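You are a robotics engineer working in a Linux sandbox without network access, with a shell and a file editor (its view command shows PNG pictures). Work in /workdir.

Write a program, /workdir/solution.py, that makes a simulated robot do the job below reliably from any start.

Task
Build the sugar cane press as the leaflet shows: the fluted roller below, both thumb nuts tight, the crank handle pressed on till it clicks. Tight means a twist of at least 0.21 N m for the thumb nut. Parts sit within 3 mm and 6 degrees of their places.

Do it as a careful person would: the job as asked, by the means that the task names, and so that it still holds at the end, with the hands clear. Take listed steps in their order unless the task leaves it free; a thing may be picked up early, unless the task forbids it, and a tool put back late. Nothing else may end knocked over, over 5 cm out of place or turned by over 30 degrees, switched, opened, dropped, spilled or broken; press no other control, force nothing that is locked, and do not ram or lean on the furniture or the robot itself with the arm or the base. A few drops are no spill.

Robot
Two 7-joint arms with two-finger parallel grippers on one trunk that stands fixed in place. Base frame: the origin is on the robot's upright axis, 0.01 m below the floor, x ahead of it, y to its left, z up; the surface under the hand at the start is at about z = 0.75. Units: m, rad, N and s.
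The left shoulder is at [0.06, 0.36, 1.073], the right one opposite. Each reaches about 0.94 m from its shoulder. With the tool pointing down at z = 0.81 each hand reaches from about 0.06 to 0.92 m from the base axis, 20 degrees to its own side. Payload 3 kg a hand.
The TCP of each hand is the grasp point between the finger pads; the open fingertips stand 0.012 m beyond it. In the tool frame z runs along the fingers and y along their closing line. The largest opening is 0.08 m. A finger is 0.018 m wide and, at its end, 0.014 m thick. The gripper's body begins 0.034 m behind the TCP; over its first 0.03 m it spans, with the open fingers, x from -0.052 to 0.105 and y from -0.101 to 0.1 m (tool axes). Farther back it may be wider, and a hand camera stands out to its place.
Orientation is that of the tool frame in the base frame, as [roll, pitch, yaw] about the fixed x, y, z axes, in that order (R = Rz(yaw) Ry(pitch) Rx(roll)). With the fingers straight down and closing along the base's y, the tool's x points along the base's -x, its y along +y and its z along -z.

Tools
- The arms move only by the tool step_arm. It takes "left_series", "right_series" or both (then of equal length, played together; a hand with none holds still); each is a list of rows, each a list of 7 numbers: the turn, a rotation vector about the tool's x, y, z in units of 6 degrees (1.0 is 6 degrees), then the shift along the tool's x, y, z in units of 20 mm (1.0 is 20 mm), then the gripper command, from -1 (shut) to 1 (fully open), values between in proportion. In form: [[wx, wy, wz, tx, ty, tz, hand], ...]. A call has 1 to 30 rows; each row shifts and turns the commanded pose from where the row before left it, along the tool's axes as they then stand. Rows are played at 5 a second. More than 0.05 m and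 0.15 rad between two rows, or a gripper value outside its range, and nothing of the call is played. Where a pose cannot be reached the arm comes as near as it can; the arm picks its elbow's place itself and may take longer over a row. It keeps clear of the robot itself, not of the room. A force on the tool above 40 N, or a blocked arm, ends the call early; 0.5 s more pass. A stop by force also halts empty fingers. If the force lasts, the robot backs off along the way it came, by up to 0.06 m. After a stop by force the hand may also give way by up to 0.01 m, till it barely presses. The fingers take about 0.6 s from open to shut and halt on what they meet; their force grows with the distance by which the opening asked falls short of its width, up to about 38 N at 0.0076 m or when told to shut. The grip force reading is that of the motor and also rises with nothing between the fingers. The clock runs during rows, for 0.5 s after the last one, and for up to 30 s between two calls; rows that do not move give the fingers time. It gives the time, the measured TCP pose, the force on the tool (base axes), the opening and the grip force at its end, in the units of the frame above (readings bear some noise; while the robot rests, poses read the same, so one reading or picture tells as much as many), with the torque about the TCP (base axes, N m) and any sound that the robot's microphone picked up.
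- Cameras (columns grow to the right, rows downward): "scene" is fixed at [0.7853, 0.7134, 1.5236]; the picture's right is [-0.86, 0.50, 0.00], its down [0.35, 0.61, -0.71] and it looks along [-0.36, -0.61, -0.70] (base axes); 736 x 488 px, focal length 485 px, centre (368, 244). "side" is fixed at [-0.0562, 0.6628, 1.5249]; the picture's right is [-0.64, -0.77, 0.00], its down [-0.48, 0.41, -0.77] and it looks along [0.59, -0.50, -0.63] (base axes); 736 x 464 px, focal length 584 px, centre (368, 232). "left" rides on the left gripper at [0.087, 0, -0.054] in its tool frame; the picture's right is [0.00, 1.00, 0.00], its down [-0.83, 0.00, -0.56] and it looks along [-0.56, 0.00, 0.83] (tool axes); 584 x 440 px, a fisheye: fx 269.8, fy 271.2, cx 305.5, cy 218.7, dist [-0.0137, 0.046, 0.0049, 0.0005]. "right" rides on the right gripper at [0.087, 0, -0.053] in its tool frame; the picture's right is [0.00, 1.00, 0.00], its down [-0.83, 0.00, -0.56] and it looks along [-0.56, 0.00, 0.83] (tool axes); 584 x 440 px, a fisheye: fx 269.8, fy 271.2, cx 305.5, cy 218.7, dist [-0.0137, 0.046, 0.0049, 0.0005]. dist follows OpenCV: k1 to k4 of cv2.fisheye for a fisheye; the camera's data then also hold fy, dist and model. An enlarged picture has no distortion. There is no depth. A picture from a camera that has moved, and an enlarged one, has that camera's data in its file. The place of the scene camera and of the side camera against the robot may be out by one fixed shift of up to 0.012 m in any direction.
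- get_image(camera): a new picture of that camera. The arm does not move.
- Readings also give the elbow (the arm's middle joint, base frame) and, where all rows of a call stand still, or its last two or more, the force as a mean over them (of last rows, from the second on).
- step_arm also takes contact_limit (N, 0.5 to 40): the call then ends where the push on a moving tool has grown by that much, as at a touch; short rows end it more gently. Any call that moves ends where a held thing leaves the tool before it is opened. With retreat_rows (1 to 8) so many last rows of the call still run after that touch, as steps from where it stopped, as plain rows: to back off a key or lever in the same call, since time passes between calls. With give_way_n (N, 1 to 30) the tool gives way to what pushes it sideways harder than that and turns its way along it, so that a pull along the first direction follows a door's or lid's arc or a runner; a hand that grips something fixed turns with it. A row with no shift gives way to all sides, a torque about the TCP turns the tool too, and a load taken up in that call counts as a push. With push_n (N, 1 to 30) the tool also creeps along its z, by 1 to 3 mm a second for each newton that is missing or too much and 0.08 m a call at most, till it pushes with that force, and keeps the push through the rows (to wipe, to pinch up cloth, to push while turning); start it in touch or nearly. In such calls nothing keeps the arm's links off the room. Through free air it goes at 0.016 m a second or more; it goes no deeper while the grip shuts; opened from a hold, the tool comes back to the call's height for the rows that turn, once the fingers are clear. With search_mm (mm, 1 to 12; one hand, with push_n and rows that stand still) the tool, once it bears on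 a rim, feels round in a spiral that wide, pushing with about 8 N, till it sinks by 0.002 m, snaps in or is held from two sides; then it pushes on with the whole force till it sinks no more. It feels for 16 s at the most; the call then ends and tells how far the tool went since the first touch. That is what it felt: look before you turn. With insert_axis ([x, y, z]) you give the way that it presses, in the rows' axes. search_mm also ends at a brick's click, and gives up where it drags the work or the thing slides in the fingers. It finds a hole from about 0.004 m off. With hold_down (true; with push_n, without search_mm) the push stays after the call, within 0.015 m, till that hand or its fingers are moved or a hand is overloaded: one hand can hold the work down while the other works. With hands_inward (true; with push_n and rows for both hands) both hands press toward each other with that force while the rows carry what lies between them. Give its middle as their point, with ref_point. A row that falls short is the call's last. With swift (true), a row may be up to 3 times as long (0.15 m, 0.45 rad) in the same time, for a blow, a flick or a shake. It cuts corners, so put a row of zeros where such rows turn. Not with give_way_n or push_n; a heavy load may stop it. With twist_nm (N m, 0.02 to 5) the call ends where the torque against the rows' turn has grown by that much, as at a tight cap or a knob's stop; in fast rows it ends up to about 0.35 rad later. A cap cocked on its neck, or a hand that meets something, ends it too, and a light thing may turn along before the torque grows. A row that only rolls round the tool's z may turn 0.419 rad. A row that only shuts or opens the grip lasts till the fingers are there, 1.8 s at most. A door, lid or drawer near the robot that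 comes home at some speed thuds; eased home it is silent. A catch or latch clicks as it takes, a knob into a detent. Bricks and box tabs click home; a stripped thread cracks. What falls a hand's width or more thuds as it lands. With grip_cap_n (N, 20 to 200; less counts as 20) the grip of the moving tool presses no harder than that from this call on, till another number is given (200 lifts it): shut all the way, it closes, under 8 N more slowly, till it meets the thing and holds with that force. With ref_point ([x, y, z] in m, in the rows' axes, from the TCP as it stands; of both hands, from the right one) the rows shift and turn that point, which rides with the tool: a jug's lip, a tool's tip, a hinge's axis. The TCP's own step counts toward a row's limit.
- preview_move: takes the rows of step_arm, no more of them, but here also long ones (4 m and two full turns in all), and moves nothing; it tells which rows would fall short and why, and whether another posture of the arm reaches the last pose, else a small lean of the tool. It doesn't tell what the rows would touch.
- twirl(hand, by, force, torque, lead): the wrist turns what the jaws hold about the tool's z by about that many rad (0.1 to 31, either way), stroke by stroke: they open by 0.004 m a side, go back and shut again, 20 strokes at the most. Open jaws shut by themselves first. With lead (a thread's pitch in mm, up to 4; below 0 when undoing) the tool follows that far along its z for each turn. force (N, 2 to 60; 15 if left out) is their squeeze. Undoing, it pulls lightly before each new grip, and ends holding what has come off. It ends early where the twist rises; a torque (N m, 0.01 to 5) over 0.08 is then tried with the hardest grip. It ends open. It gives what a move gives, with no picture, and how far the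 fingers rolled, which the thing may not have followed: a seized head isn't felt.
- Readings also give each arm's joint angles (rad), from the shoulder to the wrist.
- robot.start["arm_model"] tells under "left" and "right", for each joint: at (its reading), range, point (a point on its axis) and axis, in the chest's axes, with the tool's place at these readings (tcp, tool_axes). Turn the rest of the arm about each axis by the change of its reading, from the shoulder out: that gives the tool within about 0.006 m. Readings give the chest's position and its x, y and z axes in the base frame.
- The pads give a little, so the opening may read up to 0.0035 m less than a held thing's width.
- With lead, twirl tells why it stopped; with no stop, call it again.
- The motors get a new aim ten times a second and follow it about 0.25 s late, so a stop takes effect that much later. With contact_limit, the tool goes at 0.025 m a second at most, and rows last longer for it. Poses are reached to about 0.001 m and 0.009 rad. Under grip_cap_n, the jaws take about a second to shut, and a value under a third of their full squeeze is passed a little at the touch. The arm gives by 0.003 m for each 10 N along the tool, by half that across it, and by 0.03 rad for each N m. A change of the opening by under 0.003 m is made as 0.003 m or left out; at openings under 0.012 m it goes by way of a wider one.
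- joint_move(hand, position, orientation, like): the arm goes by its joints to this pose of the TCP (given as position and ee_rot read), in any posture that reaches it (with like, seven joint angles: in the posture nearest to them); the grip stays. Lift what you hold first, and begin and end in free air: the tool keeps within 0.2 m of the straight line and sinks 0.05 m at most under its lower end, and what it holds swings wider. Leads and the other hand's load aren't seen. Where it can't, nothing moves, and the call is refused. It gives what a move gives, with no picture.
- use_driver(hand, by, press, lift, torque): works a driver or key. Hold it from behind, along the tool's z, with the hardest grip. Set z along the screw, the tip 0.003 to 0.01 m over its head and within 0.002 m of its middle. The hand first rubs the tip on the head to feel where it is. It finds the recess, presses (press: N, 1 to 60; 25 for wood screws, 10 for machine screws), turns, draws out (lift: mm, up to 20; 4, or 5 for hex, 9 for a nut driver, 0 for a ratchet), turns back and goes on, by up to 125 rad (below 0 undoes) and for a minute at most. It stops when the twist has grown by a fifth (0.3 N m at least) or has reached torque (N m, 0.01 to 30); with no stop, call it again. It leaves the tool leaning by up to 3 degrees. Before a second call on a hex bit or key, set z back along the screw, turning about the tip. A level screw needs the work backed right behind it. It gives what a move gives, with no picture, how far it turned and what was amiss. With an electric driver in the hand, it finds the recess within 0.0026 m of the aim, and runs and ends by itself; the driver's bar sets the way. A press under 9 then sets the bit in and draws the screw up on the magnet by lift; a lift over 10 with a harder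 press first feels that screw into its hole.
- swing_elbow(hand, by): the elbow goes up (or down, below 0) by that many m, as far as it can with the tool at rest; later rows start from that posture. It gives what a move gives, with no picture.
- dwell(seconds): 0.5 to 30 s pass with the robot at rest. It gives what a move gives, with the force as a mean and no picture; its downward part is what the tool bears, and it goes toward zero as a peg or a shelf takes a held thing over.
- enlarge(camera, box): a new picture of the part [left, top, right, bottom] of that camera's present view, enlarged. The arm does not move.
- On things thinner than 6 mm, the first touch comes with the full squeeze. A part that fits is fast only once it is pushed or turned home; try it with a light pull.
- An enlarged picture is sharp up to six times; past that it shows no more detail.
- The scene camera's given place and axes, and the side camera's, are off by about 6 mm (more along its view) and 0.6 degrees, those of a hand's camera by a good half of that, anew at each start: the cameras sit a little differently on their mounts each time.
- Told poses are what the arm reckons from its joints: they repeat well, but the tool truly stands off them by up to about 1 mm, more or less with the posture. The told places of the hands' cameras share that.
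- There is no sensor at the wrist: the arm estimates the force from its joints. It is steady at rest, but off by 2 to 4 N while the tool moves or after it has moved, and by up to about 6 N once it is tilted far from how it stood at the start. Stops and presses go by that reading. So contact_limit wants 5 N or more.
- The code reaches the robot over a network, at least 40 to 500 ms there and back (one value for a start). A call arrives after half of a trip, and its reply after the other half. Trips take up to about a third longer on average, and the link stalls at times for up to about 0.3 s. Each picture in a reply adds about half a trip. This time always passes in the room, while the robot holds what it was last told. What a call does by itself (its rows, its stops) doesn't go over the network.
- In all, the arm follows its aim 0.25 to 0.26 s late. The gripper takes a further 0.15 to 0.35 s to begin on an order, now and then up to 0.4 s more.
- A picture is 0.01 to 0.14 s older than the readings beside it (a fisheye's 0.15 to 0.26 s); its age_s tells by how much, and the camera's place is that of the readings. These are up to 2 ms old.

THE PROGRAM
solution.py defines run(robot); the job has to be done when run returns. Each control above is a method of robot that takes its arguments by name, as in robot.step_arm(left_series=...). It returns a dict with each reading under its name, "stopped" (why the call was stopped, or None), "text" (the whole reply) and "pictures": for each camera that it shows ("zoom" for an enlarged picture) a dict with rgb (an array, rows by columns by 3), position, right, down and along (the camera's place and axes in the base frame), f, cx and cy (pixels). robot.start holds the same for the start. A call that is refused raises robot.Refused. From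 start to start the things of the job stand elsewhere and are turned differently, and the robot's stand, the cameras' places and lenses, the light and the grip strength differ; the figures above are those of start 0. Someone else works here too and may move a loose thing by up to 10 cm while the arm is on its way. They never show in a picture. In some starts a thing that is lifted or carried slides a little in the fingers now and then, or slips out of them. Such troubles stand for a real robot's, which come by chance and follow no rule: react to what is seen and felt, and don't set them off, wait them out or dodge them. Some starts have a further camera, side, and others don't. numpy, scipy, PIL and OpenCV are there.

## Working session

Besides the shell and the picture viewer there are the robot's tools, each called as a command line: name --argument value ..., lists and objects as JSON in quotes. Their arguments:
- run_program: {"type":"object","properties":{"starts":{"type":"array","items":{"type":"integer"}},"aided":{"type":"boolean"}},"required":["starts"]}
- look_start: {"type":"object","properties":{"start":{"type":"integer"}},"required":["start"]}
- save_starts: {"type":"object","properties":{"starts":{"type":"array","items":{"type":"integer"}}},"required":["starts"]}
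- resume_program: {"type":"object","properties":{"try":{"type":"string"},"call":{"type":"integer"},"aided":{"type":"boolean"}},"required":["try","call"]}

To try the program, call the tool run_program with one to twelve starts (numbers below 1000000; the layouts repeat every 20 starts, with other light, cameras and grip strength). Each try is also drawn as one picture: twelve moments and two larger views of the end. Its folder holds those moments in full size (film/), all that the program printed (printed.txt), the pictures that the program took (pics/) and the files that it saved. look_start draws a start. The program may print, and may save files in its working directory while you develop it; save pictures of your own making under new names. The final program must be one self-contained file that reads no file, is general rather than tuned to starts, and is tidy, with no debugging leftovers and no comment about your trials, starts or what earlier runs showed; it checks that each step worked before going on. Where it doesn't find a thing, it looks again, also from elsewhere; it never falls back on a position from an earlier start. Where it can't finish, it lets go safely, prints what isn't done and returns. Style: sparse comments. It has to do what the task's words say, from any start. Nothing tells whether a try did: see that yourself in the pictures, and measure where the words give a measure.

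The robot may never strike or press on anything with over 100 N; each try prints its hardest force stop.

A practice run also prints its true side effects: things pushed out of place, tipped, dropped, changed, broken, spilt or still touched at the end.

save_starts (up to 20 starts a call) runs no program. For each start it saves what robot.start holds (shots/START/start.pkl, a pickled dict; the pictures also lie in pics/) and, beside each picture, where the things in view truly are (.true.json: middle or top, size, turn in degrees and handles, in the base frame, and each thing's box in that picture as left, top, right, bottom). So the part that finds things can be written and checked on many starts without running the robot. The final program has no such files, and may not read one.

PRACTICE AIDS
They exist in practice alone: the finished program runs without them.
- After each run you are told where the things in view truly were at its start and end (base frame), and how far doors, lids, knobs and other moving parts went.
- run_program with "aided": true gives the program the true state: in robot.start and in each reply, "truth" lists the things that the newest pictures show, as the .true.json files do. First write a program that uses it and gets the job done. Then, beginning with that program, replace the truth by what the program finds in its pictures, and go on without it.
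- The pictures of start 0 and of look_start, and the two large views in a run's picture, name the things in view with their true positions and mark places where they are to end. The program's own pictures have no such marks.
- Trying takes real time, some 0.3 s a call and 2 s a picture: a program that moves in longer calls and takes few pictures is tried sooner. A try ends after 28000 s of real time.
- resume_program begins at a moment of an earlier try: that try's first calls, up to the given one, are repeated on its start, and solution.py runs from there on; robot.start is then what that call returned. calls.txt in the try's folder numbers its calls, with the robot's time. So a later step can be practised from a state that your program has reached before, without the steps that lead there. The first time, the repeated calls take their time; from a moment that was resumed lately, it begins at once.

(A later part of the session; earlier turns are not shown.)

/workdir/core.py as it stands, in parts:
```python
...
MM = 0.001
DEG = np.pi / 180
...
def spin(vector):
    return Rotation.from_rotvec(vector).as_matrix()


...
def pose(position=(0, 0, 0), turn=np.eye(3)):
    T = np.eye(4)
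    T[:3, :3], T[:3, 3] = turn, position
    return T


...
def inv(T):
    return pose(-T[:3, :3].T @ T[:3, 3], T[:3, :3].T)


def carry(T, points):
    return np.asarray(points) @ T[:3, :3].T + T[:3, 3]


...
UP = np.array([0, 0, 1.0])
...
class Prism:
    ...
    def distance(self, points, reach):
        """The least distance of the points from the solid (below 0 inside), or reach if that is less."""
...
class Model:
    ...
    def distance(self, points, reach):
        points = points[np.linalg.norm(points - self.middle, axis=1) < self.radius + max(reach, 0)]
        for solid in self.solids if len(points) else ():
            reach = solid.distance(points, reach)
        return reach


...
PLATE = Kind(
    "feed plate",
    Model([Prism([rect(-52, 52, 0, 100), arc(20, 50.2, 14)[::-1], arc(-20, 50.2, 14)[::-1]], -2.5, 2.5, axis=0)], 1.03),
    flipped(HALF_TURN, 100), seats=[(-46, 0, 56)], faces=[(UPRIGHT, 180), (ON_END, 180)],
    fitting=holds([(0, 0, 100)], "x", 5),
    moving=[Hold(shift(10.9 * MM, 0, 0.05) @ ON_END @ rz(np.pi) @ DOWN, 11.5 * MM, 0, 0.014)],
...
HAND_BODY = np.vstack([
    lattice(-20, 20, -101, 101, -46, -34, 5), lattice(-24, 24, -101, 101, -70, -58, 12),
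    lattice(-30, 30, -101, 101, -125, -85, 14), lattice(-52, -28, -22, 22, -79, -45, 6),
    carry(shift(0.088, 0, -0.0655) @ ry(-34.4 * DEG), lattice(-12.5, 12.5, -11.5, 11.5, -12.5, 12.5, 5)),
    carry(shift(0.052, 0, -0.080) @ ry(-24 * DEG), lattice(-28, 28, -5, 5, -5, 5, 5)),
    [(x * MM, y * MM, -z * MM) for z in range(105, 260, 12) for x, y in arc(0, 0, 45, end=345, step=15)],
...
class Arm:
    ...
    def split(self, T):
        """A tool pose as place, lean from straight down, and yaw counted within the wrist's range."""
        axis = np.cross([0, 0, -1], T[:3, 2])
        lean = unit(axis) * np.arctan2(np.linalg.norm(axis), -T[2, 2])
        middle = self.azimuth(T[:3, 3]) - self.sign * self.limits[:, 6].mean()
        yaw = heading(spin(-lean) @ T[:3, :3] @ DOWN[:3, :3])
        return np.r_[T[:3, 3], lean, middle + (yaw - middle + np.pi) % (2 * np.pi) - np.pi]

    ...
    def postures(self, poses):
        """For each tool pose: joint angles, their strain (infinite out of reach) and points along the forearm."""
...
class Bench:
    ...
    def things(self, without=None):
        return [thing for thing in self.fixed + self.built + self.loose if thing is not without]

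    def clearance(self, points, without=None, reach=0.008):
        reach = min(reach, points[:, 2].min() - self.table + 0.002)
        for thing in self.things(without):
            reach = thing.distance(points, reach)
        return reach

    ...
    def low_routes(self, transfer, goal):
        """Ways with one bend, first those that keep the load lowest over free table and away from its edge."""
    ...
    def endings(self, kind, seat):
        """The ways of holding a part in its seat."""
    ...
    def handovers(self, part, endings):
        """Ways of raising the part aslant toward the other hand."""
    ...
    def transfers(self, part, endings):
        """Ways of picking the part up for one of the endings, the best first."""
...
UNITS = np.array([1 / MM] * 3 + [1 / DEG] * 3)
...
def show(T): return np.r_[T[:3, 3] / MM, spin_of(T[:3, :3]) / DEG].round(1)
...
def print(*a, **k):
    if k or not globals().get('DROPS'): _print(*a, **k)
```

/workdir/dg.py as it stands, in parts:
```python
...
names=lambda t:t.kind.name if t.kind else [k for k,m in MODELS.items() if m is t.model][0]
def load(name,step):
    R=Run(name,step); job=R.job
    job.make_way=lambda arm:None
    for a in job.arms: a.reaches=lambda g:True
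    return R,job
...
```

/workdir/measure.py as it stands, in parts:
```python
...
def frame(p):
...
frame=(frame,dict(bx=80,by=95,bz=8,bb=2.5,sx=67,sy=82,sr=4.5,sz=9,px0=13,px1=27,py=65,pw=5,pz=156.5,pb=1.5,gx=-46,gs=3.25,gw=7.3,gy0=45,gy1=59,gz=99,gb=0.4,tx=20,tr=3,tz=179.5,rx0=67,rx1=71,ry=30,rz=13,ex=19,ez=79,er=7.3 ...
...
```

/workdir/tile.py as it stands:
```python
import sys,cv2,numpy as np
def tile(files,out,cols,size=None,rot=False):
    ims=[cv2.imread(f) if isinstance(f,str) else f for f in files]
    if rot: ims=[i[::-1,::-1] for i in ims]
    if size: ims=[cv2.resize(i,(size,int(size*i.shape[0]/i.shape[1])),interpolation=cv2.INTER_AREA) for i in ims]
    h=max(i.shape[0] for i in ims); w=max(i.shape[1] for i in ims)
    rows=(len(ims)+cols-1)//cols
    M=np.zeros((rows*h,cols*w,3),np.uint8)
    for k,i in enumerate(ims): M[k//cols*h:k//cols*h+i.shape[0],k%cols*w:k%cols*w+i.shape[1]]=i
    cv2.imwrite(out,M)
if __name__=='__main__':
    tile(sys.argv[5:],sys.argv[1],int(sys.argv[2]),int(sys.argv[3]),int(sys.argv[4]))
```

```bash
cd /workdir && cat src/c_vision.py
```

```text
# ---------------------------------------------------------------- seeing

def edge_field(lab, blur):
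    """Per pixel, the direction of the colour edge as (cos, sin) of twice its angle, scaled by its clarity."""
    gx, gy = cv2.Scharr(lab, -1, 1, 0) / 32, cv2.Scharr(lab, -1, 0, 1) / 32
    xx, yy, xy = (cv2.GaussianBlur(dot(a, b), (0, 0), blur) for a, b in ((gx, gx), (gy, gy), (gx, gy)))
    return np.dstack([xx - yy, 2 * xy]) / (xx + yy + 1.6 ** 2)[..., None]


def sample(image, pixels, how=cv2.INTER_LINEAR):
    pixels = pixels.astype(np.float32)
    return cv2.remap(image, pixels[..., 0], pixels[..., 1], how)


def grid(**axes):
    """All nudges over the given (half range, step) of x, y, z, rx, ry, rz."""
    spans = [axes.get(name, (0, 1)) for name in ("x", "y", "z", "rx", "ry", "rz")]
    values = [np.arange(-round(half / step), round(half / step) + 1) * step for half, step in spans]
    return np.stack(np.meshgrid(*values), -1).reshape(-1, 6).astype(float)


def plane(xs, ys, z):
    return np.stack(np.meshgrid(xs, ys, z), -1)[:, :, 0]


def in_axes(turn):
    return np.kron(np.eye(2), turn)


class View:
    """An undistorted picture; mount is the camera's offset from its told place, shared by all its views."""

    def __init__(self, picture, mount, hand):
        u, _, v = np.linalg.svd(np.c_[picture["right"], picture["down"], picture["along"]])
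        self.told, self.mount, self.hand = pose(picture["position"], u @ v), mount, hand
        self.f, self.centre = picture["f"], np.array([picture["cx"], picture["cy"]]) - 0.5
        lab = cv2.cvtColor(np.asarray(picture["rgb"], np.float32) / 255, cv2.COLOR_RGB2Lab)
        self.lab = cv2.GaussianBlur(lab, (0, 0), 0.7)
        self.size = np.array(lab.shape[1::-1])
        self.fields = {}
        self.picture, self.call = picture, DEV["calls"]  #dev

    @property
    def T(self):
        return self.told @ pose(self.mount[:3], spin(self.mount[3:]))

    def project(self, points):
        local = carry(inv(self.T), points)
        return local[..., :2] / np.maximum(local[..., 2:], 1e-3) * self.f + self.centre

    def shows(self, points):
        pixels = self.project(points)
        return ((pixels > 3) & (pixels < self.size - 4)).all(-1)

    def sees(self, points, screens):
        """Which points are in the picture and hidden neither by the screens nor by the hand."""
        seen = self.shows(points)
        for screen in [*screens, self.hand]:
            to_screen = inv(screen.T)
            seen[seen] = ~screen.model.hides(carry(to_screen, points[seen]), carry(to_screen, self.T[:3, 3]))
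        return seen

    def unexplained(self, things):
        """A mask without the edges of the things."""
        mask = np.ones(self.lab.shape[:2], np.float32)
        for thing in things:
            for u, v in Outline(thing.model, thing.T, self, most=9000).placed(thing.T)[1].round().astype(int):
                mask[v - 1:v + 2, u - 1:u + 2] = 0
        return mask

    def pixel_size(self, point):
        return max(carry(inv(self.T), point)[2], 0.03) / self.f

    def along_sight(self, point, steps):
        """The nudges with their rise turned into the line of sight."""
        sight = point - self.T[:3, 3]
        return steps + steps[:, 2:3] * np.r_[sight[:2] / sight[2], 0, 0, 0, 0]

    def field(self, level):
        if level not in self.fields:
            lab = self.lab
            for _ in range(level):
                lab = cv2.pyrDown(lab)
            self.fields[level] = edge_field(lab / np.float32(1.25 ** level), 0.7)
        return self.fields[level]

    def nearest_edges(self, pixels, normals, reach):
        """Signed distance along each normal to the likeliest edge, and that edge's clarity."""
        steps = np.arange(-np.ceil(reach) - 1, np.ceil(reach) + 1.01, 0.5)
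        line = pixels[:, None] + steps[:, None] * normals[:, None]
        beside = (normals[:, ::-1] * [1.5, -1.5])[:, None]
        colours = sum(sample(self.lab, line + k * beside, cv2.INTER_CUBIC) for k in (-1, 0, 1)) / 3
        slope, steps = np.linalg.norm(colours[:, 2:] - colours[:, :-2], axis=2), steps[2:-2]
        before, here, after = slope[:, :-2], slope[:, 1:-1], slope[:, 2:]
        merit = ((here > before) & (here >= after)) * here ** 0.7 * np.exp(-0.5 * (steps / (0.6 * reach)) ** 2)
        best = np.arange(len(pixels)), merit.argmax(1)
        a, b, c = before[best], here[best], after[best]
        distance = steps[best[1]] + 0.5 * np.clip(0.5 * (a - c) / (a - 2 * b + c - 1e-9), -1, 1)
        return distance, np.clip((b - 0.8) / 2.2, 0, 1) * (merit[best] > 0)


class Outline:
    """The edge points of a model that one view can show."""

    def __init__(self, model, T, view, screens=(), most=700):
        self.view, eye = view, view.T[:3, 3]
        index, points, rim = model.outline(carry(inv(T), eye))
        keep = view.sees(carry(T, points), screens)
        sight = unit(carry(inv(T), eye) - points)
        length = np.linalg.norm(np.cross(model.tangent[index], sight), axis=1)
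        keep = np.flatnonzero(keep & (length > 0.15))
        keep = keep[::len(keep) // most + 1]
        self.points, self.tangents = points[keep], model.tangent[index[keep]]
        self.weights = np.where(rim[keep], 1, 0.4) * length[keep]
        self.pixel = view.pixel_size(carry(T, self.points.mean(0) if len(keep) else model.middle))

    def level(self, size):
        """How often the picture has to be halved for pixels of this size."""
        return int(np.clip(np.round(np.log2(size / self.pixel)), 0, 4))

    def placed(self, T):
        points = carry(T, self.points)
        pixels = self.view.project(points)
        along = unit(self.view.project(carry(T, self.points + 1e-4 * self.tangents)) - pixels)
        return points, pixels, along[:, ::-1] * [-1, 1]


def outlines(model, T, views, screens=(), most=700):
    found = [Outline(model, T, view, screens, most) for view in views]
    return [outline for outline in found if len(outline.points) >= 15]


def sweep(model, T, views, steps, grain, screens=(), pivot=None):
    """The best of many trial nudges of T about the pivot; grain is how far apart they lie."""
    pivot = carry(T, model.middle) if pivot is None else pivot
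    turns, total = spin(steps[:, 3:]), np.zeros(len(steps))
    for outline in outlines(model, T, views, screens, 250):
        points, _, n = outline.placed(T)
        level = outline.level(grain / 2)
        pixels = outline.view.project((points - pivot) @ turns.transpose(0, 2, 1) + pivot + steps[:, None, :3])
        wanted = np.c_[n[:, 0] ** 2 - n[:, 1] ** 2, 2 * n[:, 0] * n[:, 1]]
        total += dot(sample(outline.view.field(level), pixels / 2 ** level), wanted) @ outline.weights
    best = np.argmax(total - 1e-6 * np.abs(steps).sum(1))
    return pose(pivot + steps[best, :3], turns[best]) @ pose(-pivot) @ T


def fit(model, T, views, spread, reach, screens=(), axes=np.eye(3), expected=None):
    """Pulls the model onto the edges within reach. Gives its pose, the share of edges met and their information."""
    expected = T if expected is None else expected
    prior = in_axes(axes) @ np.diag(1 / np.square(spread)) @ in_axes(axes).T
    for k, scale in enumerate((1, 0.8, 0.6, 0.45, 0.3, 0.2, 0, 0)):
        if k in (0, 3):
            seen = outlines(model, T, views, screens)
        information, pull, met, count = np.zeros((6, 6)), np.zeros(6), 0.0, 1e-9
        for outline in seen:
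            view = outline.view
            window = max(2.5, max(reach * scale, 2 * model.rough) / outline.pixel)
            points, pixels, normals = outline.placed(T)
            miss, clarity = view.nearest_edges(pixels, normals, window)
            slope = np.stack([dot(view.project(points + 1e-6 * e) - pixels, normals) for e in np.eye(3)], 1) / 1e-6
            rows = np.c_[slope, np.cross(points - T[:3, 3], slope)]
            weight = outline.weights * clarity / (1 + (2.5 * miss / window) ** 2) ** 2 / (0.5 * window) ** 2
            information += rows.T @ (rows * weight[:, None])
            pull += rows.T @ (weight * miss)
            if scale == 0:
                level = outline.level(model.rough)
                field = sample(view.field(level), (pixels + miss[:, None] * normals)[None] / 2 ** level)[0]
                wanted = np.c_[normals[:, 0] ** 2 - normals[:, 1] ** 2, 2 * normals[:, 0] * normals[:, 1]]
                met += outline.weights @ (clarity * (np.abs(miss) < 0.6 * window) * (dot(unit(field), wanted) > 0.75))
                count += outline.weights.sum()
        T = nudged(T, np.linalg.solve(information + prior, pull + prior @ offset(T, expected)))
    return T, met / count, information


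ON_TABLE = np.array([0.02, 0.02, 0.0004, 0.002, 0.002, 0.3])
STANDING = np.array([0.005, 0.005, 0.002, 0.0005, 0.0005, 0.1])
GRIPPED = np.array([0.001, 0.001, 0.001, 0.005, 0.01, 0.01])
ANCHORED = np.array([0.002, 0.002, 0.001, 0.001, 0.001, 0.002])
RESTING = np.array([0.002, 0.002, 0.00005, 0.002, 0.002, 0.02])
GUIDED = np.array([0.0002, 0.0002, 0.003, 0.005, 0.005, 0.005])
HINGED = np.array([0.001, 0.002, 0.001, 0.002, 0.1, 0.002])
LOOSE = np.array([0.01, 0.01, 0.01, 0.02, 0.02, 0.1])


class Chart:
    """Edges of several views, drawn on level planes over the table, for finding shapes anywhere on it."""
    CELL, BINS = 1.5 * MM, 12

    def __init__(self, views, table, screens=(), known=()):
        self.table, self.sheets, self.layers = table, [], {}
        fine = self.CELL / 2
        for view in views:
            eye = view.T[:3, 3]
            rays = np.c_[(np.array(SIGNS).clip(0) * view.size - view.centre) / view.f, np.ones(4)] @ view.T[:3, :3].T
            corners = eye[:2] + np.clip(rays[:, :2] / np.maximum(-rays[:, 2:], 0.05), -1.1, 1.1) * (eye[2] - table)
            origin = corners.min(0)
            xs, ys = (np.arange(a, b + 8 * fine, fine) for a, b in zip(origin, corners.max(0)))
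            pixels = np.array([view.project(plane(xs, [y], table))[0] for y in ys], np.float32)
            field = cv2.pyrDown(edge_field(sample(view.lab, pixels), 1.0) * sample(view.unexplained(known), pixels)[..., None])
            points = plane(xs[2::4], ys[2::4], table)
            slant = np.linalg.norm((points - eye)[..., :2], axis=2) / (eye[2] - table)
            valid = cv2.erode(view.sees(points, screens).astype(np.uint8), None)
            weight = cv2.resize((valid / (0.15 + slant ** 2)).astype(np.float32), field.shape[1::-1])
            self.sheets.append((np.dstack([field * weight[..., None], weight]), origin, eye))
        self.origin = np.min([origin for _, origin, _ in self.sheets], 0)
        far = np.max([origin + np.array(sheet.shape[1::-1]) * self.CELL for sheet, origin, _ in self.sheets], 0)
        self.size = tuple(int(n) for n in (far - self.origin) / self.CELL)

    def layer(self, level):
        """For each edge direction, how well it is met at level * 4 mm over the table."""
        if level not in self.layers:
            total = 0
            for sheet, origin, eye in self.sheets:
                scale = 1 - level * 4 * MM / (eye[2] - self.table)
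                corner = (eye[:2] + (origin - eye[:2]) * scale - self.origin) / self.CELL
                total = total + cv2.warpAffine(sheet, np.c_[np.eye(2) * scale, corner], self.size)
            field = total[..., :2] / (total[..., 2:] + 1e-3)
            angles = np.arange(self.BINS, dtype=np.float32) * np.float32(2 * np.pi / self.BINS)
            self.layers[level] = [np.maximum(100 * (field[..., 0] * np.cos(a) + field[..., 1] * np.sin(a)), -40)
                                  .astype(np.int8) for a in angles]
        return self.layers[level]

    def candidates(self, model, face, period, count):
        """The likeliest places of a model that lies on the given face."""
        face = shift(*-carry(face, model.middle)[:2]) @ face
        index, points, rim = model.outline(carry(inv(face), [0.002, 0.003, 5.0]))
        points, tangents = carry(face, points), model.tangent[index] @ face[:3, :3].T
        keep = np.flatnonzero(rim & (np.abs(tangents[:, 2]) < 0.9))
        angles = np.arctan2(tangents[keep, 1], tangents[keep, 0]) + np.pi / 2
        rarity = np.cumsum((np.cos(2 * (angles[:, None] - angles)) > 0.5).sum(1) ** -0.6)
        chosen = np.searchsorted(rarity, (np.arange(64) + 0.5) / 64 * rarity[-1])
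        points, angles = points[keep[chosen]], angles[chosen]
        radius = np.hypot(*points[:, :2].T).max()
        pad, (width, height) = int(radius / self.CELL) + 2, self.size
        yaws = np.linspace(0, period, int(np.ceil(period / min(9 * DEG, 2.6 * self.CELL / radius))), endpoint=False)
        best, turn = np.full((height, width), -9999, np.int16), np.zeros((height, width), np.int16)
        layers = [self.layer(round(z / (4 * MM))) for z in points[:, 2]]
        for k, yaw in enumerate(yaws):
            total = np.zeros((height + 2 * pad, width + 2 * pad), np.int16)
            cells = pad - np.round(carry(rz(yaw), points)[:, :2] / self.CELL).astype(int)
            bins = np.round((angles + yaw) * self.BINS / np.pi).astype(int) % self.BINS
            for (u, v), b, layer in zip(cells, bins, layers):
                total[v:v + height, u:u + width] += layer[b]
            total = total[pad:-pad, pad:-pad]
            np.copyto(turn, k, where=total > best)
            np.maximum(best, total, out=best)
        found = []
        for _ in range(count):
            v, u = np.unravel_index(best.argmax(), best.shape)
            T = shift(*(self.origin + np.array([u, v]) * self.CELL), self.table) @ rz(yaws[turn[v, u]]) @ face
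            found.append(Thing(model, T, score=best[v, u] / 6400))
            cv2.circle(best, (int(u), int(v)), 10, -9999, -1)
        return found


def best_views(model, T, views, screens, share=0.55):
    points = carry(T, model.point[::len(model.point) // 40])
    shares = np.array([view.sees(points, screens).mean() for view in views])
    distances = [np.linalg.norm(view.T[:3, 3] - T[:3, 3]) for view in views]
    return [views[k] for k in np.argsort(distances - shares)[:3] if shares[k] > share]


def find_frame(views, table):
    """The press frame in any of the views, or None; the table's height need only be roughly known."""
    found = []
    for view in views:
        for guess in Chart([view], table).candidates(FRAME, UPRIGHT, np.pi, 3):
            for S in HALF_TURN:
                steps = grid(x=(0.008, 0.002), y=(0.008, 0.002), z=(0.03, 0.01), rz=(3 * DEG, 1.5 * DEG))
                trial = sweep(FRAME, guess.T @ S, [view], view.along_sight(guess.T[:3, 3], steps), 0.003)
                trial, score, _ = fit(FRAME, trial, [view], LOOSE, 0.004)
                found.append(Thing(FRAME, trial, score=score * view.shows(carry(trial, FRAME.point[::9])).mean()))
    best = max(found, key=lambda thing: thing.score)
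    return best if best.score > 0.4 else None


def calibrate(frame, views, mount):
    """Sets the camera's mount from views of the frame. Gives the frame's pose, or None if they don't agree."""
    sightings = []
    for view in views:
        steps = grid(x=(0.02, 0.002), y=(0.02, 0.002), z=(0.016, 0.008)) @ in_axes(view.T[:3, :3]).T
        T, score, information = fit(FRAME, sweep(FRAME, frame, [view], steps, 0.003), [view], LOOSE, 0.004)
        T, score, information = fit(FRAME, T, [view], LOOSE, 0.002)
        if score > 0.35:
            doubt = np.linalg.inv(information) * 4 + np.diag(np.square([3e-4] * 3 + [1e-3] * 3))
            sightings.append((view.told, inv(view.T) @ T, np.linalg.cholesky(np.linalg.inv(doubt)).T))
    if len(sightings) < 3:
        return None

    def misfit(x):
        camera = pose(x[:3], spin(x[3:6]))
        errors = [weight @ offset(nudged(frame, x[6:]), told @ camera @ seen) for told, seen, weight in sightings]
        return np.concatenate(errors + [x[:3] / 0.005, x[3:6] / 0.008])

    solution = least_squares(misfit, np.zeros(12), loss="soft_l1", f_scale=2.0, x_scale=MM)
    if np.median(np.abs(solution.fun)) > 2:
        return None
    mount[:] = solution.x[:6]
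    return nudged(frame, solution.x[6:])


def find_leaflet(views, frame):
    """The leaflet behind the frame, by how much whiter it is just inside its rim than just outside."""
    def rim(inset):
        foot = [(-96 + inset, y, max(1.8 * inset, 0)) for y in range(-200, 201, 20)]
        sides = [(-96 + 0.562 * z, a * (210 - inset), z) for z in range(10, 200, 12) for a in (1, -1)]
        return np.array(foot + sides) * MM

    T = frame @ shift(x=0.3)
    whiteness = [view.lab[..., 0] - np.hypot(view.lab[..., 1], view.lab[..., 2]) for view in views]
    for steps, inset in ((grid(x=(0.1, 0.005), y=(0.15, 0.15), rz=(25 * DEG, 2 * DEG)), 5),
                         (grid(y=(0.3, 0.004)), 5),
                         (grid(x=(0.008, MM), y=(0.006, 0.002), rz=(2 * DEG, 0.4 * DEG)), 2)):
        trials = np.array([T @ nudged(np.eye(4), step) for step in steps])
        inner, outer = (rim(d) @ trials[:, :3, :3].transpose(0, 2, 1) + trials[:, None, :3, 3] for d in (inset, -inset))
        total = sum(((sample(white, view.project(inner)) - sample(white, view.project(outer))).clip(-15, 15)
                     * view.shows(inner) * view.shows(outer)).sum(1) for view, white in zip(views, whiteness))
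        T = trials[total.argmax()]
    return Thing(LEAFLET, T)


def likeness(kind, T, views, screens, usual=False, spread=ON_TABLE):
    """A part fitted near T, scored also by what tells it from its look-alikes."""
    T, score, _ = fit(kind.model, T, views, spread, 0.003, screens)

    def seen(model, at, front):
        return fit(model, at, views, ON_TABLE / 20, 0.002, [*screens, Thing(front, T)])[1]

    if kind is FLUTED:
        score += 0.6 * (min(seen(LONG_END, T, SMOOTH.model), 0.4) - 0.3)
    elif kind is SMOOTH:
        score -= 0.6 * (min(max(seen(LONG_END, T @ S, SMOOTH.model) for S in HALF_TURN), 0.4) - 0.1)
    elif kind is PLATE and usual:
        score = min(score + 0.1, (score + 2 * seen(PLATE_REST, T, PLATE.model)) / 3)
    return Thing(kind.model, T, kind, score, usual)


def on_bench_top(frame, point):
    place = carry(inv(frame), point)[:2]
    return (BENCH_TOP[0] < place).all() and (place < BENCH_TOP[1]).all()


def find_parts(views, frame, screens):
    """The parts that lie around the frame in their usual way, the clearest first."""
    chart, claims, found = Chart(views, frame[2, 3], screens), [], []
    steps = grid(x=(0.003, 0.0015), y=(0.003, 0.0015), rz=(6 * DEG, 2 * DEG))
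    for kind in ORDER:
        model, (lying, period) = kind.model, kind.faces[0]
        for guess in chart.candidates(model, shift(z=kind.raised) @ lying, period, 7):
            near, heart = best_views(model, guess.T, views, screens), carry(guess.T, model.heart)
            for S in HALF_TURN[:1 + (period > 4)] if near and on_bench_top(frame, heart) else ():
                T = sweep(model, pose(heart) @ S @ pose(-heart) @ guess.T, near, steps, 0.002, screens)
                claims.append(likeness(kind, T, near, screens, usual=True))
    for claim in sorted(claims, key=lambda claim: (0.45 - claim.score) * claim.model.radius ** 0.5):
        if claim.score > 0.5 and not any(claim.overlaps(other) for other in found + screens):
            found.append(claim)
    return sorted(found, key=lambda part: -part.score)


def home_in(kind, T, view, views, screens):
    """The best fit of a part that one view shows at about T, though nearer or leaning more or less."""
    model = kind.model
    steps = grid(x=(0.003, 0.0015), y=(0.003, 0.0015), z=(0.021, 0.003), rz=(4 * DEG, 4 * DEG)) + [0, 0, 0.009, 0, 0, 0]
    T = sweep(model, T, views, view.along_sight(carry(T, model.heart), steps), 0.003, screens)
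    scatter = np.random.default_rng(0).normal(size=(6, 900, 6)) * np.linspace(0, 1, 900)[:, None] ** 0.3
    lean = min(0.008 / model.radius, 12 * DEG)
    for k, steps in enumerate(scatter * [0.002, 0.002, 0.005, lean, lean, 0.3 * lean]):
        T = sweep(model, T, views, steps * 0.8 ** k, 0.004 * 0.8 ** k, screens)
    ways = [likeness(kind, T @ S, views, screens, spread=LOOSE) for S in HALF_TURN[:1 + (kind is FLUTED)]]
    return max(ways, key=lambda part: part.score)


def turn_over(kind, place, views, screens):
    """The best fit of a part at about this place on any of its faces, favoured a little over leaning ones."""
    model, found = kind.model, []
    steps = grid(x=(0.006, 0.002), y=(0.006, 0.002), z=(0.008, 0.004), rz=(12 * DEG, 6 * DEG))
    for face, period in kind.faces:
        for yaw in np.arange(0, period - 0.01, 30 * DEG):
            T = pose(place) @ rz(yaw) @ pose(turn=face[:3, :3]) @ pose(-model.middle)
            found.append(likeness(kind, sweep(model, T, views, steps, 0.002, screens), views, screens, spread=STANDING))
    best = max(found, key=lambda part: part.score)
    best.score += 0.03
    return best


def find_tumbled(kind, views, frame, things, lifts):
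    """Likely parts of this kind in any pose, with their lowest points about lifts above the table."""
    model, found = kind.model, []
    lean = np.arcsin(min(0.34, 0.02 / model.radius))
    turns = [UPRIGHT] + [about(k * lean) for about in (rx, ry) for k in (1, -1, 2, -2)]
    guesses = [[] for _ in kind.faces]
    for view, lift in itertools.product(views, lifts):
        chart = Chart([view], frame[2, 3] + lift, [thing for thing in things if thing.model is LEAFLET], things)
        for (alike, (face, period)), turn in itertools.product(zip(guesses, kind.faces), turns):
            places = chart.candidates(model, model.standing(turn @ face), max(period, np.pi / 2), 2)
            alike += [(guess, view) for guess in places if on_bench_top(frame, guess.middle)]
    for alike in guesses:
        tried = []
        for guess, view in sorted(alike, key=lambda pair: -pair[0].score):
            if len(tried) < 24 / len(guesses) and sum(np.linalg.norm(guess.middle - place) < 0.04 for place in tried) < 4:
                tried.append(guess.middle)
                found.append(home_in(kind, guess.T, view, best_views(model, guess.T, views, things, 0.3), things))

    def possible(part):
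        cuts = (part.cuts(thing, 0.012 if thing.model in (LEAFLET, ROLLER_REST) else 0.003) for thing in things)
        return part.bottom > frame[2, 3] - 4 * MM and not any(cuts)

    found, tried = sorted(filter(possible, found), key=lambda part: -part.score), []
    for part in found if model.radius < 0.04 else ():
        if len(tried) < 3 and part.score > 0.3 and not any(map(part.overlaps, tried)):
            tried.append(turn_over(kind, part.middle, best_views(model, part.T, views, things, 0.3), things))
    return found + list(filter(possible, tried))
```

```bash
cd /workdir && cat lg.sh dg.py m2.py; bash lg.sh 037 220 795 860; echo ------; bash lg.sh 037 232 940 1060
```

```text
# lg.sh run start from to
grep -E "STEP|plan|SLID|SETBACK|CHAOS|TRUE|FAILED|guess|found|gone|ELBOW|SHORT|PREVIEW|REFUSED|handover|hung|DONE|STOP step${5:+|$5}" runs/$1_start$2/log.txt | awk -v a=$3 -v b=$4 '$1>=a && $1<=b' | grep -v 'test drop' | sed -E 's/ +/ /g; s/000000000+[0-9]//' | cut -c1-140
from offv import *
from why import why
names=lambda t:t.kind.name if t.kind else [k for k,m in MODELS.items() if m is t.model][0]
def load(name,step):
    R=Run(name,step); job=R.job
    job.make_way=lambda arm:None
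    for a in job.arms: a.reaches=lambda g:True
    return R,job
def listing(job):
    for t in job.things(): print('  ',names(t),show(t.T),round(t.score,2))
def survey_views(R,close=False):
    log=[l.split() for l in open(R.d+'/log.txt')]; out=[]
    for w in log:
        if len(w)>2 and w[1]=='calibrated':
            cs=sorted(R.files)
            out+=[R.view(c,w[2],0.08) for c in ([c for c in cs if c<=int(w[0])][-4:] if close else [c for c in cs if c>int(w[0])][:4])]
    return out
RUNS=[os.path.basename(os.path.dirname(f)) for f in sorted(glob.glob('runs/0*/state00.pkl')) if int(f[5:8])>=17]
from dg import *
ims=[]
for a in sys.argv[2:]:
    s,c=a.split('@'); R=Run(sys.argv[1]+'_start'+s); k=[x for x in sorted(R.files) if x>=int(c)][0]
    f=glob.glob(R.d+'/s%04d_*.jpg'%k)
    im=cv2.imread(f[0]) if f else cv2.imread(R.files[k])[::-1,::-1]
    sc=400/max(im.shape[:2]); im=cv2.resize(im,None,fx=sc,fy=sc,interpolation=cv2.INTER_AREA)
    cv2.putText(im,'%s@%d'%(s,k),(4,16),0,0.55,(255,255,0),2); ims.append(im)
tile(ims,'pics/m2.png',4)
 799 guess feed plate 0.97 [ 36.3 191. 2.9 -87. 56.7 87.2]
 808 found feed plate [ 36.3 190.8 2.2 -86.7 55.8 87.1] 0.89
 808 plan right cost 1.29 width 0.0115 [510. 243. 763. 0. 0. 0. 119.] [520. 276. 950. 45. -0. 0. 90.]
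 821 STOP step_arm stopped in row 11 (right hand): the arm was blocked (hand on something outside); the commanded pose is now the measured o
 821 SETBACK the right hand didn't arrive (stopped in row 11 (right hand): the arm was blocked (hand on something outside); the commanded po
 835 plan left cost 1.64 width 0.0115 [510. 243. 764. 0. 0. 0. -61.] [520. 276. 950. -45. -0. -0. -90.]
 846 ELBOW left [0.1359, 0.5872, 1.2951]
 849 handover 0.91 [ 0.12 -0.65 0.01 0. -0.03 0.04]
 858 STOP step_arm stopped in row 10 (right hand): the held thing left the tool; the commanded pose is now the measured one
 858 SETBACK the right hand didn't arrive (stopped in row 10 (right hand): the held thing left the tool; the commanded pose is now the measu
------
 940 TRUE feed plate (-80, 434, 15) [-1. 31.] -97 tilt 105
 946 guess feed plate 0.97 [ -32.7 428.1 30.3 -140.4 8.9 106. ]
 955 found feed plate [ -32.3 428.3 29.6 -139.5 8.7 106.8] 0.97
 955 plan right cost 1.40 width 0.0115 [388. 339. 765. -1. -15. -0. 175.] [520. 178. 938. 45. -0. 0. 90.]
 968 STOP step_arm stopped in row 26 (right hand): the arm was blocked (hand on something outside); the commanded pose is now the measured o
 968 SETBACK the right hand didn't arrive (stopped in row 26 (right hand): the arm was blocked (hand on something outside); the commanded po
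 978 plan right cost 1.40 width 0.0115 [388. 338. 764. -1. -15. -0. -5.] [520. 178. 938. 45. -0. 0. 90.]
 989 STOP step_arm stopped in row 27 (right hand): the arm was blocked (hand on something outside); the commanded pose is now the measured o
 989 SETBACK the right hand didn't arrive (stopped in row 27 (right hand): the arm was blocked (hand on something outside); the commanded po
1003 plan right cost 1.40 width 0.0115 [388. 340. 764. -1. -15. -0. 176.] [520. 178. 938. 45. -0. 0. 90.]
1014 STOP step_arm stopped in row 7 (right hand): the held thing left the tool; the commanded pose is now the measured one
1014 SETBACK the right hand didn't arrive (stopped in row 7 (right hand): the held thing left the tool; the commanded pose is now the measur
1026 guess feed plate 0.99 [ -36.5 393.8 29.1 -139.7 8.4 106.8]
1035 found feed plate [ -36.4 393.9 28.2 -139.1 8.1 107.3] 0.97
1035 plan right cost 1.40 width 0.0115 [385. 304. 764. -1. -15. -0. 176.] [520. 178. 938. 45. -0. 0. 90.]
1048 STOP step_arm stopped in row 24 (right hand): the arm was blocked (hand on something outside); the commanded pose is now the measured o
1048 SETBACK the right hand didn't arrive (stopped in row 24 (right hand): the arm was blocked (hand on something outside); the commanded po
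1048 FAILED 10 the right hand didn't arrive (stopped in row 24 (right hand): the arm was blocked (hand on something outside); the commanded 
```

```bash
cd /workdir && cat offv.py | head -60; sed -n '966,970p' runs/037_start232/calls.txt | cut -c1-400; grep -E "^ *(96[0-9]|82[0-2]) " runs/037_start232/log.txt runs/037_start220/log.txt | cut -c1-220
```

```text
import pickle,sys,time,glob,os,re,json,types
from core import *
import core
from tile import tile
class Run:
    def __init__(s,name,step=0):
        s.d='runs/'+name
        s.job=restore(types.SimpleNamespace(start={}),pickle.load(open(s.d+'/state%02d.pkl'%step,'rb')))
        calls=[int(l.split()[0]) for l in open(s.d+'/calls.txt') if 'enlarge' in l]
        files=sorted(glob.glob(s.d+'/pics/*_zoom.png'),key=lambda f:int(os.path.basename(f).split('_')[0]))
        s.files=dict(zip(calls[::-1],files[::-1]))
    def view(s,call,hand,width):
        f=s.files[call]; p=json.load(open(f[:-3]+'json')); p['rgb']=cv2.imread(f)[...,::-1]
        arm=s.job.arms[hand=='left']
        v=View(p,arm.mount,None); v.tool=v.told@inv(arm.camera); v.hand=hand_screen(v.tool,width); v.rgb=p['rgb']; v.arm=arm
        return v
def overlay(view,things,scale=1.5,screens=()):
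    im=cv2.resize(np.ascontiguousarray(view.rgb[...,::-1]),None,fx=scale,fy=scale,interpolation=cv2.INTER_CUBIC)
    for t in things:
        o=Outline(t.model,t.T,view,screens,5000)
        if len(o.points):
            for u,v in o.placed(t.T)[1]: cv2.circle(im,(int(round((u+.5)*scale-.5)),int(round((v+.5)*scale-.5))),1,(0,255,0),-1)
    return im[::-1,::-1]
966 2501.2 s step_arm
967 2501.7 s preview_move
968 2507.5 s step_arm
969 2508.0 s preview_move
970 2513.8 s step_arm
runs/037_start232/log.txt: 820   carry 44 [34, 64, 75, 69, 61, 62, 61, 60, 59, 63, 105, 95, 65, 32, 32]
runs/037_start232/log.txt: 960   sighted 0.96 [ 0.61  0.16 -1.45  0.01 -0.02  0.05]
runs/037_start232/log.txt: 962   sighted 0.98 [-0.5  -0.26 -0.06  0.   -0.02 -0.03]
runs/037_start232/log.txt: 966   gripped [-0.6   0.61  0.61 -0.17 -0.22 -0.05] width 11.3 35.9
runs/037_start232/log.txt: 967   carry 32 [40, 43, 43, 43, 44, 45, 50, 59, 63, 64, 87]
runs/037_start232/log.txt: 968 STOP step_arm stopped in row 26 (right hand): the arm was blocked (hand on something outside); the commanded pose is now the measured one
runs/037_start232/log.txt: 968 SETBACK the right hand didn't arrive (stopped in row 26 (right hand): the arm was blocked (hand on something outside); the commanded pose is now the measured one)
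runs/037_start232/log.txt: 969   carry 25 [63, 59, 50, 45, 44, 43, 43, 43, 56]
runs/037_start220/log.txt: 820   carry 15 [32, 43, 52, 57, 76]
runs/037_start220/log.txt: 821 STOP step_arm stopped in row 11 (right hand): the arm was blocked (hand on something outside); the commanded pose is now the measured one
runs/037_start220/log.txt: 821 SETBACK the right hand didn't arrive (stopped in row 11 (right hand): the arm was blocked (hand on something outside); the commanded pose is now the measured one)
runs/037_start220/log.txt: 822   carry 10 [55, 50, 40, 44]
runs/037_start220/log.txt: 960   sighted 0.76 [-0.21  0.   -0.29 -0.01 -0.   -0.07]
runs/037_start220/log.txt: 964   gripped [ 0.07 -0.56 -0.57  0.12 -0.03 -0.07] width 22.8 31.5
runs/037_start220/log.txt: 965   carry 10 [42, 42, 102, 82]
runs/037_start220/log.txt: 968   in hand 0.75 0.74 0.74 [-0.12 -0.34 -0.1   0.22 -0.34  0.3 ] 
runs/037_start220/log.txt: 968   frame 0.93 [-0.26  0.33 -0.23  0.01  0.01 -0.  ]
```

```bash
cd /workdir && cat why.py; cat > t20.py <<'E'
from dg import *
for name,P in (('037_start232',[-32.3,428.3,29.6,-139.5,8.7,106.8]),('037_start220',[36.3,190.8,2.2,-86.7,55.8,87.1])):
    R,job=load(name,10)
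    F=job.frame.T
    plate=[p for p in job.loose if p.kind is PLATE][0]
    plate.T=F@pose(np.array(P[:3])*MM,spin(np.array(P[3:])*DEG)); plate.usual=False
    for t in job.things(): print('  ',names(t),show(t.T))
    ends=job.endings(PLATE,PLATE.seats[0])
    tr=next(t for t in job.transfers(plate,job.handovers(plate,ends)) if t.arm.name=='right')
    arm=tr.arm; job.loose.remove(plate)
    T=tr.grasp if tr.away is UP else pose(0.09*tr.away)@tr.grasp
    arm.state['right_position']=T[:3,3]; arm.state['right_ee_rot']=Rotation.from_matrix(T[:3,:3]).as_euler('xyz')
    route=job.low_routes(tr,tr.goal@inv(tr.held))[0]
    for k,T in enumerate(route):
        pts=carry(T,HAND_BODY)
        d={names(t):t.distance(pts,0.05) for t in job.things()}; n=min(d,key=d.get)
        fa=arm.postures([T])[2][0]
        print(k,(arm.split(T)*np.r_[UNITS,1/DEG]).round(),'table',round((pts[:,2].min()-job.table)/MM),n,round(d[n]/MM),'forearm',round(job.clearance(fa,reach=0.2)/MM))
E
python3 t20.py
```

```text
from lay import *
def prep(s,kind,near):
    job=make(s); F=job.frame.T
    part=min((p for p in job.loose if p.kind is kind),key=lambda p:np.linalg.norm(carry(inv(F),p.middle)[:2]-np.array(near)*MM))
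    for k in ORDER[:ORDER.index(kind)]:
        job.loose=[p for p in job.loose if p.kind is not k]; job.built+=[Thing(k.model,F@seat,k) for seat in k.seats]
    return job,part
def why(job,part,n=8):
    rows=[]; kind=part.kind
    P=[(h,part.T@S@h.G) for h in kind.moving+kind.fitting for S in kind.symmetries]
    P=[(h,T) for h,T in P if T[2,2]<-0.55 and abs(T[2,1])<0.55]
    E=job.effort([T for h,T in P]); names=lambda t:t.kind.name[:5] if t.kind else [k for k,m in MODELS.items() if m is t.model][0][:5]
    for (h,T),e in zip(P,E.T):
        pts=carry(T,np.vstack([HAND_BODY,finger_points(h.wide)]))
        d=min([(t.distance(pts,0.02),names(t)) for t in job.things(part)]+[(pts[:,2].min()-job.table+0.002,'table')])
        rows.append((round(d[0]/MM,1),d[1],e.round(1).tolist(),h.width,(job.arms[0].split(T)[3:]/DEG).round().tolist(),(h.G[:3,3]/MM).round().tolist()))
    rows.sort(key=lambda r:-r[0])
    for r in rows[:4]: print('  any',*r)
    for r in [r for r in rows if min(r[2])<99][:n]: print('  ok ',*r)
if __name__=='__main__':
  for a in ((8,NUT,(4,-112)),(16,TALL,(140,32)),(18,NUT,(156,-40)),(15,CRANK,(0,0))):
    job,part=prep(*a); print(a[0],show(part.T)); why(job,part,5)
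   FRAME [488.  -92.3 738.2   0.    0.    2.3]
   LEAFLET [790.9 -98.2 738.2   0.    0.   -0.1]
   SURROUNDINGS [488.  -92.3 738.2   0.    0.    2.3]
   ROLLER_REST [ 534.6 -384.5  769.2    0.    -0.    30.8]
   ROLLER_REST [ 606.7 -341.9  769.     0.     0.    30.7]
   PLATE_REST [441.8 333.3 744.3  -0.    0.  175.1]
   juice pan [488.  -92.3 746.2   0.    0.    2.3]
   fluted roller [488.  -92.3 817.8   0.    0.    2.3]
   tall block [485.4 -27.3 818.2   0.    0.    2.3]
   tall block [ 490.6 -157.2  818.2    0.     0.     2.3]
   smooth roller [2000.    0.    0.    0.    0.    0.]
   short block [485.4 -27.3 871.2   0.    0.    2.3]
   short block [ 490.6 -157.2  871.2    0.     0.     2.3]
   top bridge [488.  -92.3 895.5   0.    0.    2.3]
   thumb nut [505.4 -26.5 903.5   0.    0.    2.3]
   thumb nut [ 470.6 -158.   903.5    0.     0.     2.3]
   crank handle [ 316.4 -436.8  749.7    0.     0.1   16.1]
   feed plate [ 438.6  334.4  767.8 -140.7    5.9  107.7]
0 [388. 339. 778.  -1. -15.  -0. 175.] table 67 FRAME 50 forearm 200
1 [386. 325. 781.  -1. -15.  -0. 175.] table 70 FRAME 50 forearm 200
2 [385. 312. 781.  -1. -15.  -0. 175.] table 70 FRAME 50 forearm 200
3 [384. 298. 781.  -1. -15.  -0. 175.] table 70 FRAME 50 forearm 200
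4 [383. 285. 781.  -1. -15.  -0. 175.] table 70 FRAME 50 forearm 200
5 [382. 271. 781.  -1. -15.  -0. 175.] table 70 FRAME 50 forearm 200
6 [381. 258. 781.  -1. -15.  -0. 175.] table 70 FRAME 50 forearm 200
7 [380. 244. 781.  -1. -15.  -0. 175.] table 70 FRAME 50 forearm 200
8 [378. 231. 781.  -1. -15.  -0. 175.] table 70 FRAME 50 forearm 200
9 [377. 217. 781.  -1. -15.  -0. 175.] table 70 FRAME 50 forearm 200
10 [376. 203. 779.  -1. -15.  -0. 175.] table 69 FRAME 50 forearm 200
11 [383. 202. 781.   1. -14.   0. 171.] table 66 FRAME 50 forearm 193
12 [390. 201. 782.   3. -14.   0. 167.] table 62 FRAME 50 forearm 182
13 [398. 200. 783.   6. -13.   0. 163.] table 58 FRAME 50 forearm 171
14 [405. 198. 783.   8. -12.   0. 158.] table 54 FRAME 50 forearm 161
15 [412. 197. 783.  10. -11.   0. 154.] table 51 FRAME 50 forearm 152
16 [419. 196. 782.  13. -11.   0. 150.] table 48 FRAME 50 forearm 146
17 [426. 194. 785.  15. -10.   0. 145.] table 48 FRAME 50 forearm 142
18 [434. 193. 788.  17.  -9.   0. 141.] table 48 FRAME 50 forearm 141
19 [441. 192. 792.  19.  -8.   0. 137.] table 48 FRAME 50 forearm 141
20 [448. 191. 794.  22.  -8.   0. 133.] table 49 FRAME 50 forearm 142
21 [455. 189. 797.  24.  -7.   0. 128.] table 50 FRAME 50 forearm 144
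22 [462. 188. 799.  26.  -6.   0. 124.] table 51 FRAME 50 forearm 145
23 [470. 187. 800.  29.  -5.   0. 120.] table 52 FRAME 50 forearm 146
24 [477. 185. 801.  31.  -5.   0. 116.] table 54 FRAME 50 forearm 144
25 [484. 184. 802.  33.  -4.   0. 111.] table 56 FRAME 50 forearm 139
26 [491. 183. 802.  36.  -3.   0. 107.] table 50 FRAME 49 forearm 134
27 [498. 182. 802.  38.  -2.   0. 103.] table 45 top bridge 45 forearm 127
28 [506. 180. 801.  40.  -2.   0.  99.] table 40 FRAME 35 forearm 120
29 [513. 179. 826.  43.  -1.   0.  94.] table 61 top bridge 42 forearm 126
30 [520. 178. 826.  45.  -0.   0.  90.] table 58 FRAME 34 forearm 119
31 [520. 178. 938.  45.  -0.   0.  90.] table 170 FRAME 50 forearm 191
   FRAME [513.6   6.3 749.7   0.    0.    4.5]
   LEAFLET [826.6 -57.  749.7   0.    0.    5.7]
   SURROUNDINGS [513.6   6.3 749.7   0.    0.    4.5]
   PLATE_REST [538.8 381.2 755.4   0.3  -0.1 164.7]
   ROLLER_REST [ 555.  -256.2  781.8   -0.     0.     6.4]
   ROLLER_REST [ 638.5 -246.7  781.2    0.    -0.     6.3]
   juice pan [513.6   6.3 757.7   0.    0.    4.5]
   fluted roller [513.6   6.3 829.3   0.    0.    4.5]
   tall block [508.4  71.1 829.7   0.    0.    4.5]
   tall block [518.7 -58.5 829.7   0.    0.    4.5]
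   smooth roller [513.6   6.3 882.3   0.    0.    4.5]
   short block [508.4  71.1 882.7   0.    0.    4.5]
   short block [518.7 -58.5 882.7   0.    0.    4.5]
   top bridge [513.6   6.3 907.    0.    0.    4.5]
   thumb nut [528.4  72.7 915.    0.    0.    4.5]
   thumb nut [498.7 -60.1 915.    0.    0.    4.5]
   feed plate [534.7 199.4 751.9 -89.8  52.9  90.3]
   crank handle [ 377.2 -203.5  761.6    0.    -0.    25.1]
0 [510. 243. 782.   0.   0.   0. 119.] table 66 FRAME 50 forearm 112
1 [511. 246. 786.   4.   0.   0. 117.] table 66 FRAME 50 forearm 106
2 [512. 249. 790.   8.   0.   0. 114.] table 66 FRAME 50 forearm 99
3 [513. 251. 793.  11.   0.   0. 112.] table 66 top bridge 46 forearm 94
4 [514. 254. 797.  15.   0.   0. 109.] table 66 top bridge 42 forearm 89
5 [514. 257. 800.  19.   0.   0. 107.] table 66 top bridge 39 forearm 86
6 [515. 260. 802.  23.   0.   0. 105.] table 61 top bridge 38 forearm 83
7 [516. 262. 804.  26.   0.   0. 102.] table 57 top bridge 38 forearm 82
8 [517. 264. 805.  29.   0.   0. 100.] table 53 smooth roller 38 forearm 83
9 [517. 267. 807.  32.   0.   0.  98.] table 49 smooth roller 39 forearm 84
10 [518. 269. 808.  35.   0.   0.  96.] table 44 smooth roller 40 forearm 85
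11 [519. 272. 810.  39.   0.   0.  94.] table 41 top bridge 34 forearm 88
12 [519. 274. 826.  42.   0.   0.  92.] table 51 FRAME 35 forearm 97
13 [520. 276. 826.  45.  -0.   0.  90.] table 46 FRAME 25 forearm 96
14 [520. 276. 950.  45.  -0.   0.  90.] table 170 FRAME 50 forearm 180
```

```bash
cd /workdir && sed -n 276,292p src/e_task.py; cat t9.py marg.py; python3 marg.py 035 036
```

```text
                part.T, part.score = seen.T, seen.score
            elif near:
                note("  gone", part.kind.name, round(seen.score, 2))  #dev
                part.score = min(seen.score, SURE)
                gone.append(part)
        return gone

    def spot(self, kind, views, lifts=(0.004,), guess=None):
        """The likeliest part of this kind that isn't known yet."""
        known = [thing for thing in self.things() if thing.model is not SURROUNDINGS and (not thing.kind or thing.score > SURE)]
        found = find_tumbled(kind, views, self.frame.T, known, lifts)
        for part in found:
            part.score -= 0.08 * self.misses(part) + 0.12 * bool(guess and not part.overlaps(guess))
        return max(found, key=lambda part: part.score, default=Thing(kind.model, None, kind, 0))

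    def lookouts(self, place, views):
        """Sets of views, each with the heights at which to seek: near the place, on the press, all over the table."""
import resource
from dg import *
for name in RUNS[int(sys.argv[1])::2]:
    if '107' in name: continue
    R,job=load(name,0); V=survey_views(R); t=time.time()
    F=find_parts(V,job.frame.T,job.fixed[:2]); want={k:len(k.seats) for k in ORDER}; out=[]; extra=[]
    for p in F:
        (out if want[p.kind]>0 else extra).append(p); want[p.kind]-=1
    new=[p for p in out if not any(q.kind is p.kind and np.linalg.norm(q.middle-p.middle)<0.006 for q in job.loose)]
    f=lambda L:['%s %.2f'%(p.kind.name[:5],p.score) for p in L]
    print(name[9:],'%.0fs'%(time.time()-t),'missing',[k.name for k in ORDER if want[k]>0],'low',f(out[-3:]),'extra',f(extra),'new',f(new),resource.getrusage(0).ru_maxrss>>10,flush=True)
import glob,sys,collections,re,numpy as np
D=collections.defaultdict(list)
for d in sorted(sum((glob.glob('runs/%s_*'%r) for r in sys.argv[1:]),[])):
    kind=None; chaos=False; first=0
    for l in open(d+'/log.txt'):
        w=l.split()
        if len(w)<3: continue
        tag=d[-3:]+'@'+w[0]
        if w[1]=='STEP': kind=w[3]; chaos=False; first=0
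        if w[1]=='CHAOS' or 'left the tool' in l: chaos=True
        if w[1]=='found' and kind is None: D['survey',w[2]].append((float(w[-1]),tag))
        if w[1]=='sighted' and not chaos and first<2 and float(w[2])>0.25: D['sight%d'%first,kind].append((float(w[2]),tag)); first+=1
        if w[1]=='in' and w[2]=='hand': D['hand',kind].append((max(float(x) for x in w[3:5] if x[0]!='['),tag))
        if w[1]=='frame': D['frame',kind].append((float(w[2]),tag))
        if w[1]=='seated': D['seat',kind].append((float(w[2]),tag))
        if w[1]=='hung': D['hung',kind].append((float(w[2]),tag))
for k in sorted(D):
    v=sorted(D[k])
    if v[0][0]<0.66: print(*k,len(v),'med %.2f'%v[len(v)//2][0],*['%.2f(%s)'%x for x in v[:4]])
frame top 40 med 0.93 0.48(185@263) 0.48(187@248) 0.69(187@245) 0.72(185@266)
hand fluted 40 med 0.82 0.61(199@95) 0.62(199@91) 0.63(216@94) 0.69(197@93)
hand smooth 40 med 0.84 0.63(206@161) 0.65(218@177) 0.69(216@202) 0.77(181@204)
seat fluted 20 med 0.76 0.65(185@102) 0.69(181@126) 0.70(193@104) 0.70(206@103)
seat thumb 120 med 0.50 0.12(212@290) 0.17(187@287) 0.17(189@302) 0.18(197@331)
sight0 crank 20 med 0.77 0.60(193@386) 0.67(202@419) 0.68(183@383) 0.68(185@393)
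sight0 feed 20 med 0.80 0.62(193@359) 0.71(185@367) 0.72(199@381) 0.73(197@393)
sight0 fluted 20 med 0.77 0.40(181@84) 0.59(216@84) 0.64(218@92) 0.65(202@82)
sight0 smooth 20 med 0.65 0.34(216@170) 0.54(202@174) 0.54(204@197) 0.56(181@189)
sight1 fluted 20 med 0.71 0.49(197@84) 0.49(199@83) 0.50(216@86) 0.53(218@94)
sight1 juice 20 med 0.84 0.58(212@60) 0.66(208@58) 0.74(191@59) 0.76(210@60)
sight1 smooth 20 med 0.63 0.46(181@191) 0.46(218@168) 0.52(187@158) 0.52(204@199)
survey feed 20 med 0.81 0.61(189@53) 0.68(185@53) 0.69(197@54) 0.75(199@53)
survey fluted 20 med 0.78 0.59(181@54) 0.65(202@54) 0.71(214@53) 0.74(218@54)
survey juice 21 med 0.94 0.51(204@54) 0.84(200@53) 0.86(191@53) 0.90(189@53)
survey short 40 med 0.74 0.60(216@53) 0.63(199@53) 0.63(210@54) 0.63(218@54)
survey smooth 20 med 0.75 0.57(202@54) 0.68(181@54) 0.69(187@53) 0.70(183@53)
survey tall 40 med 0.77 0.60(199@53) 0.62(210@54) 0.65(218@54) 0.66(212@54)
```

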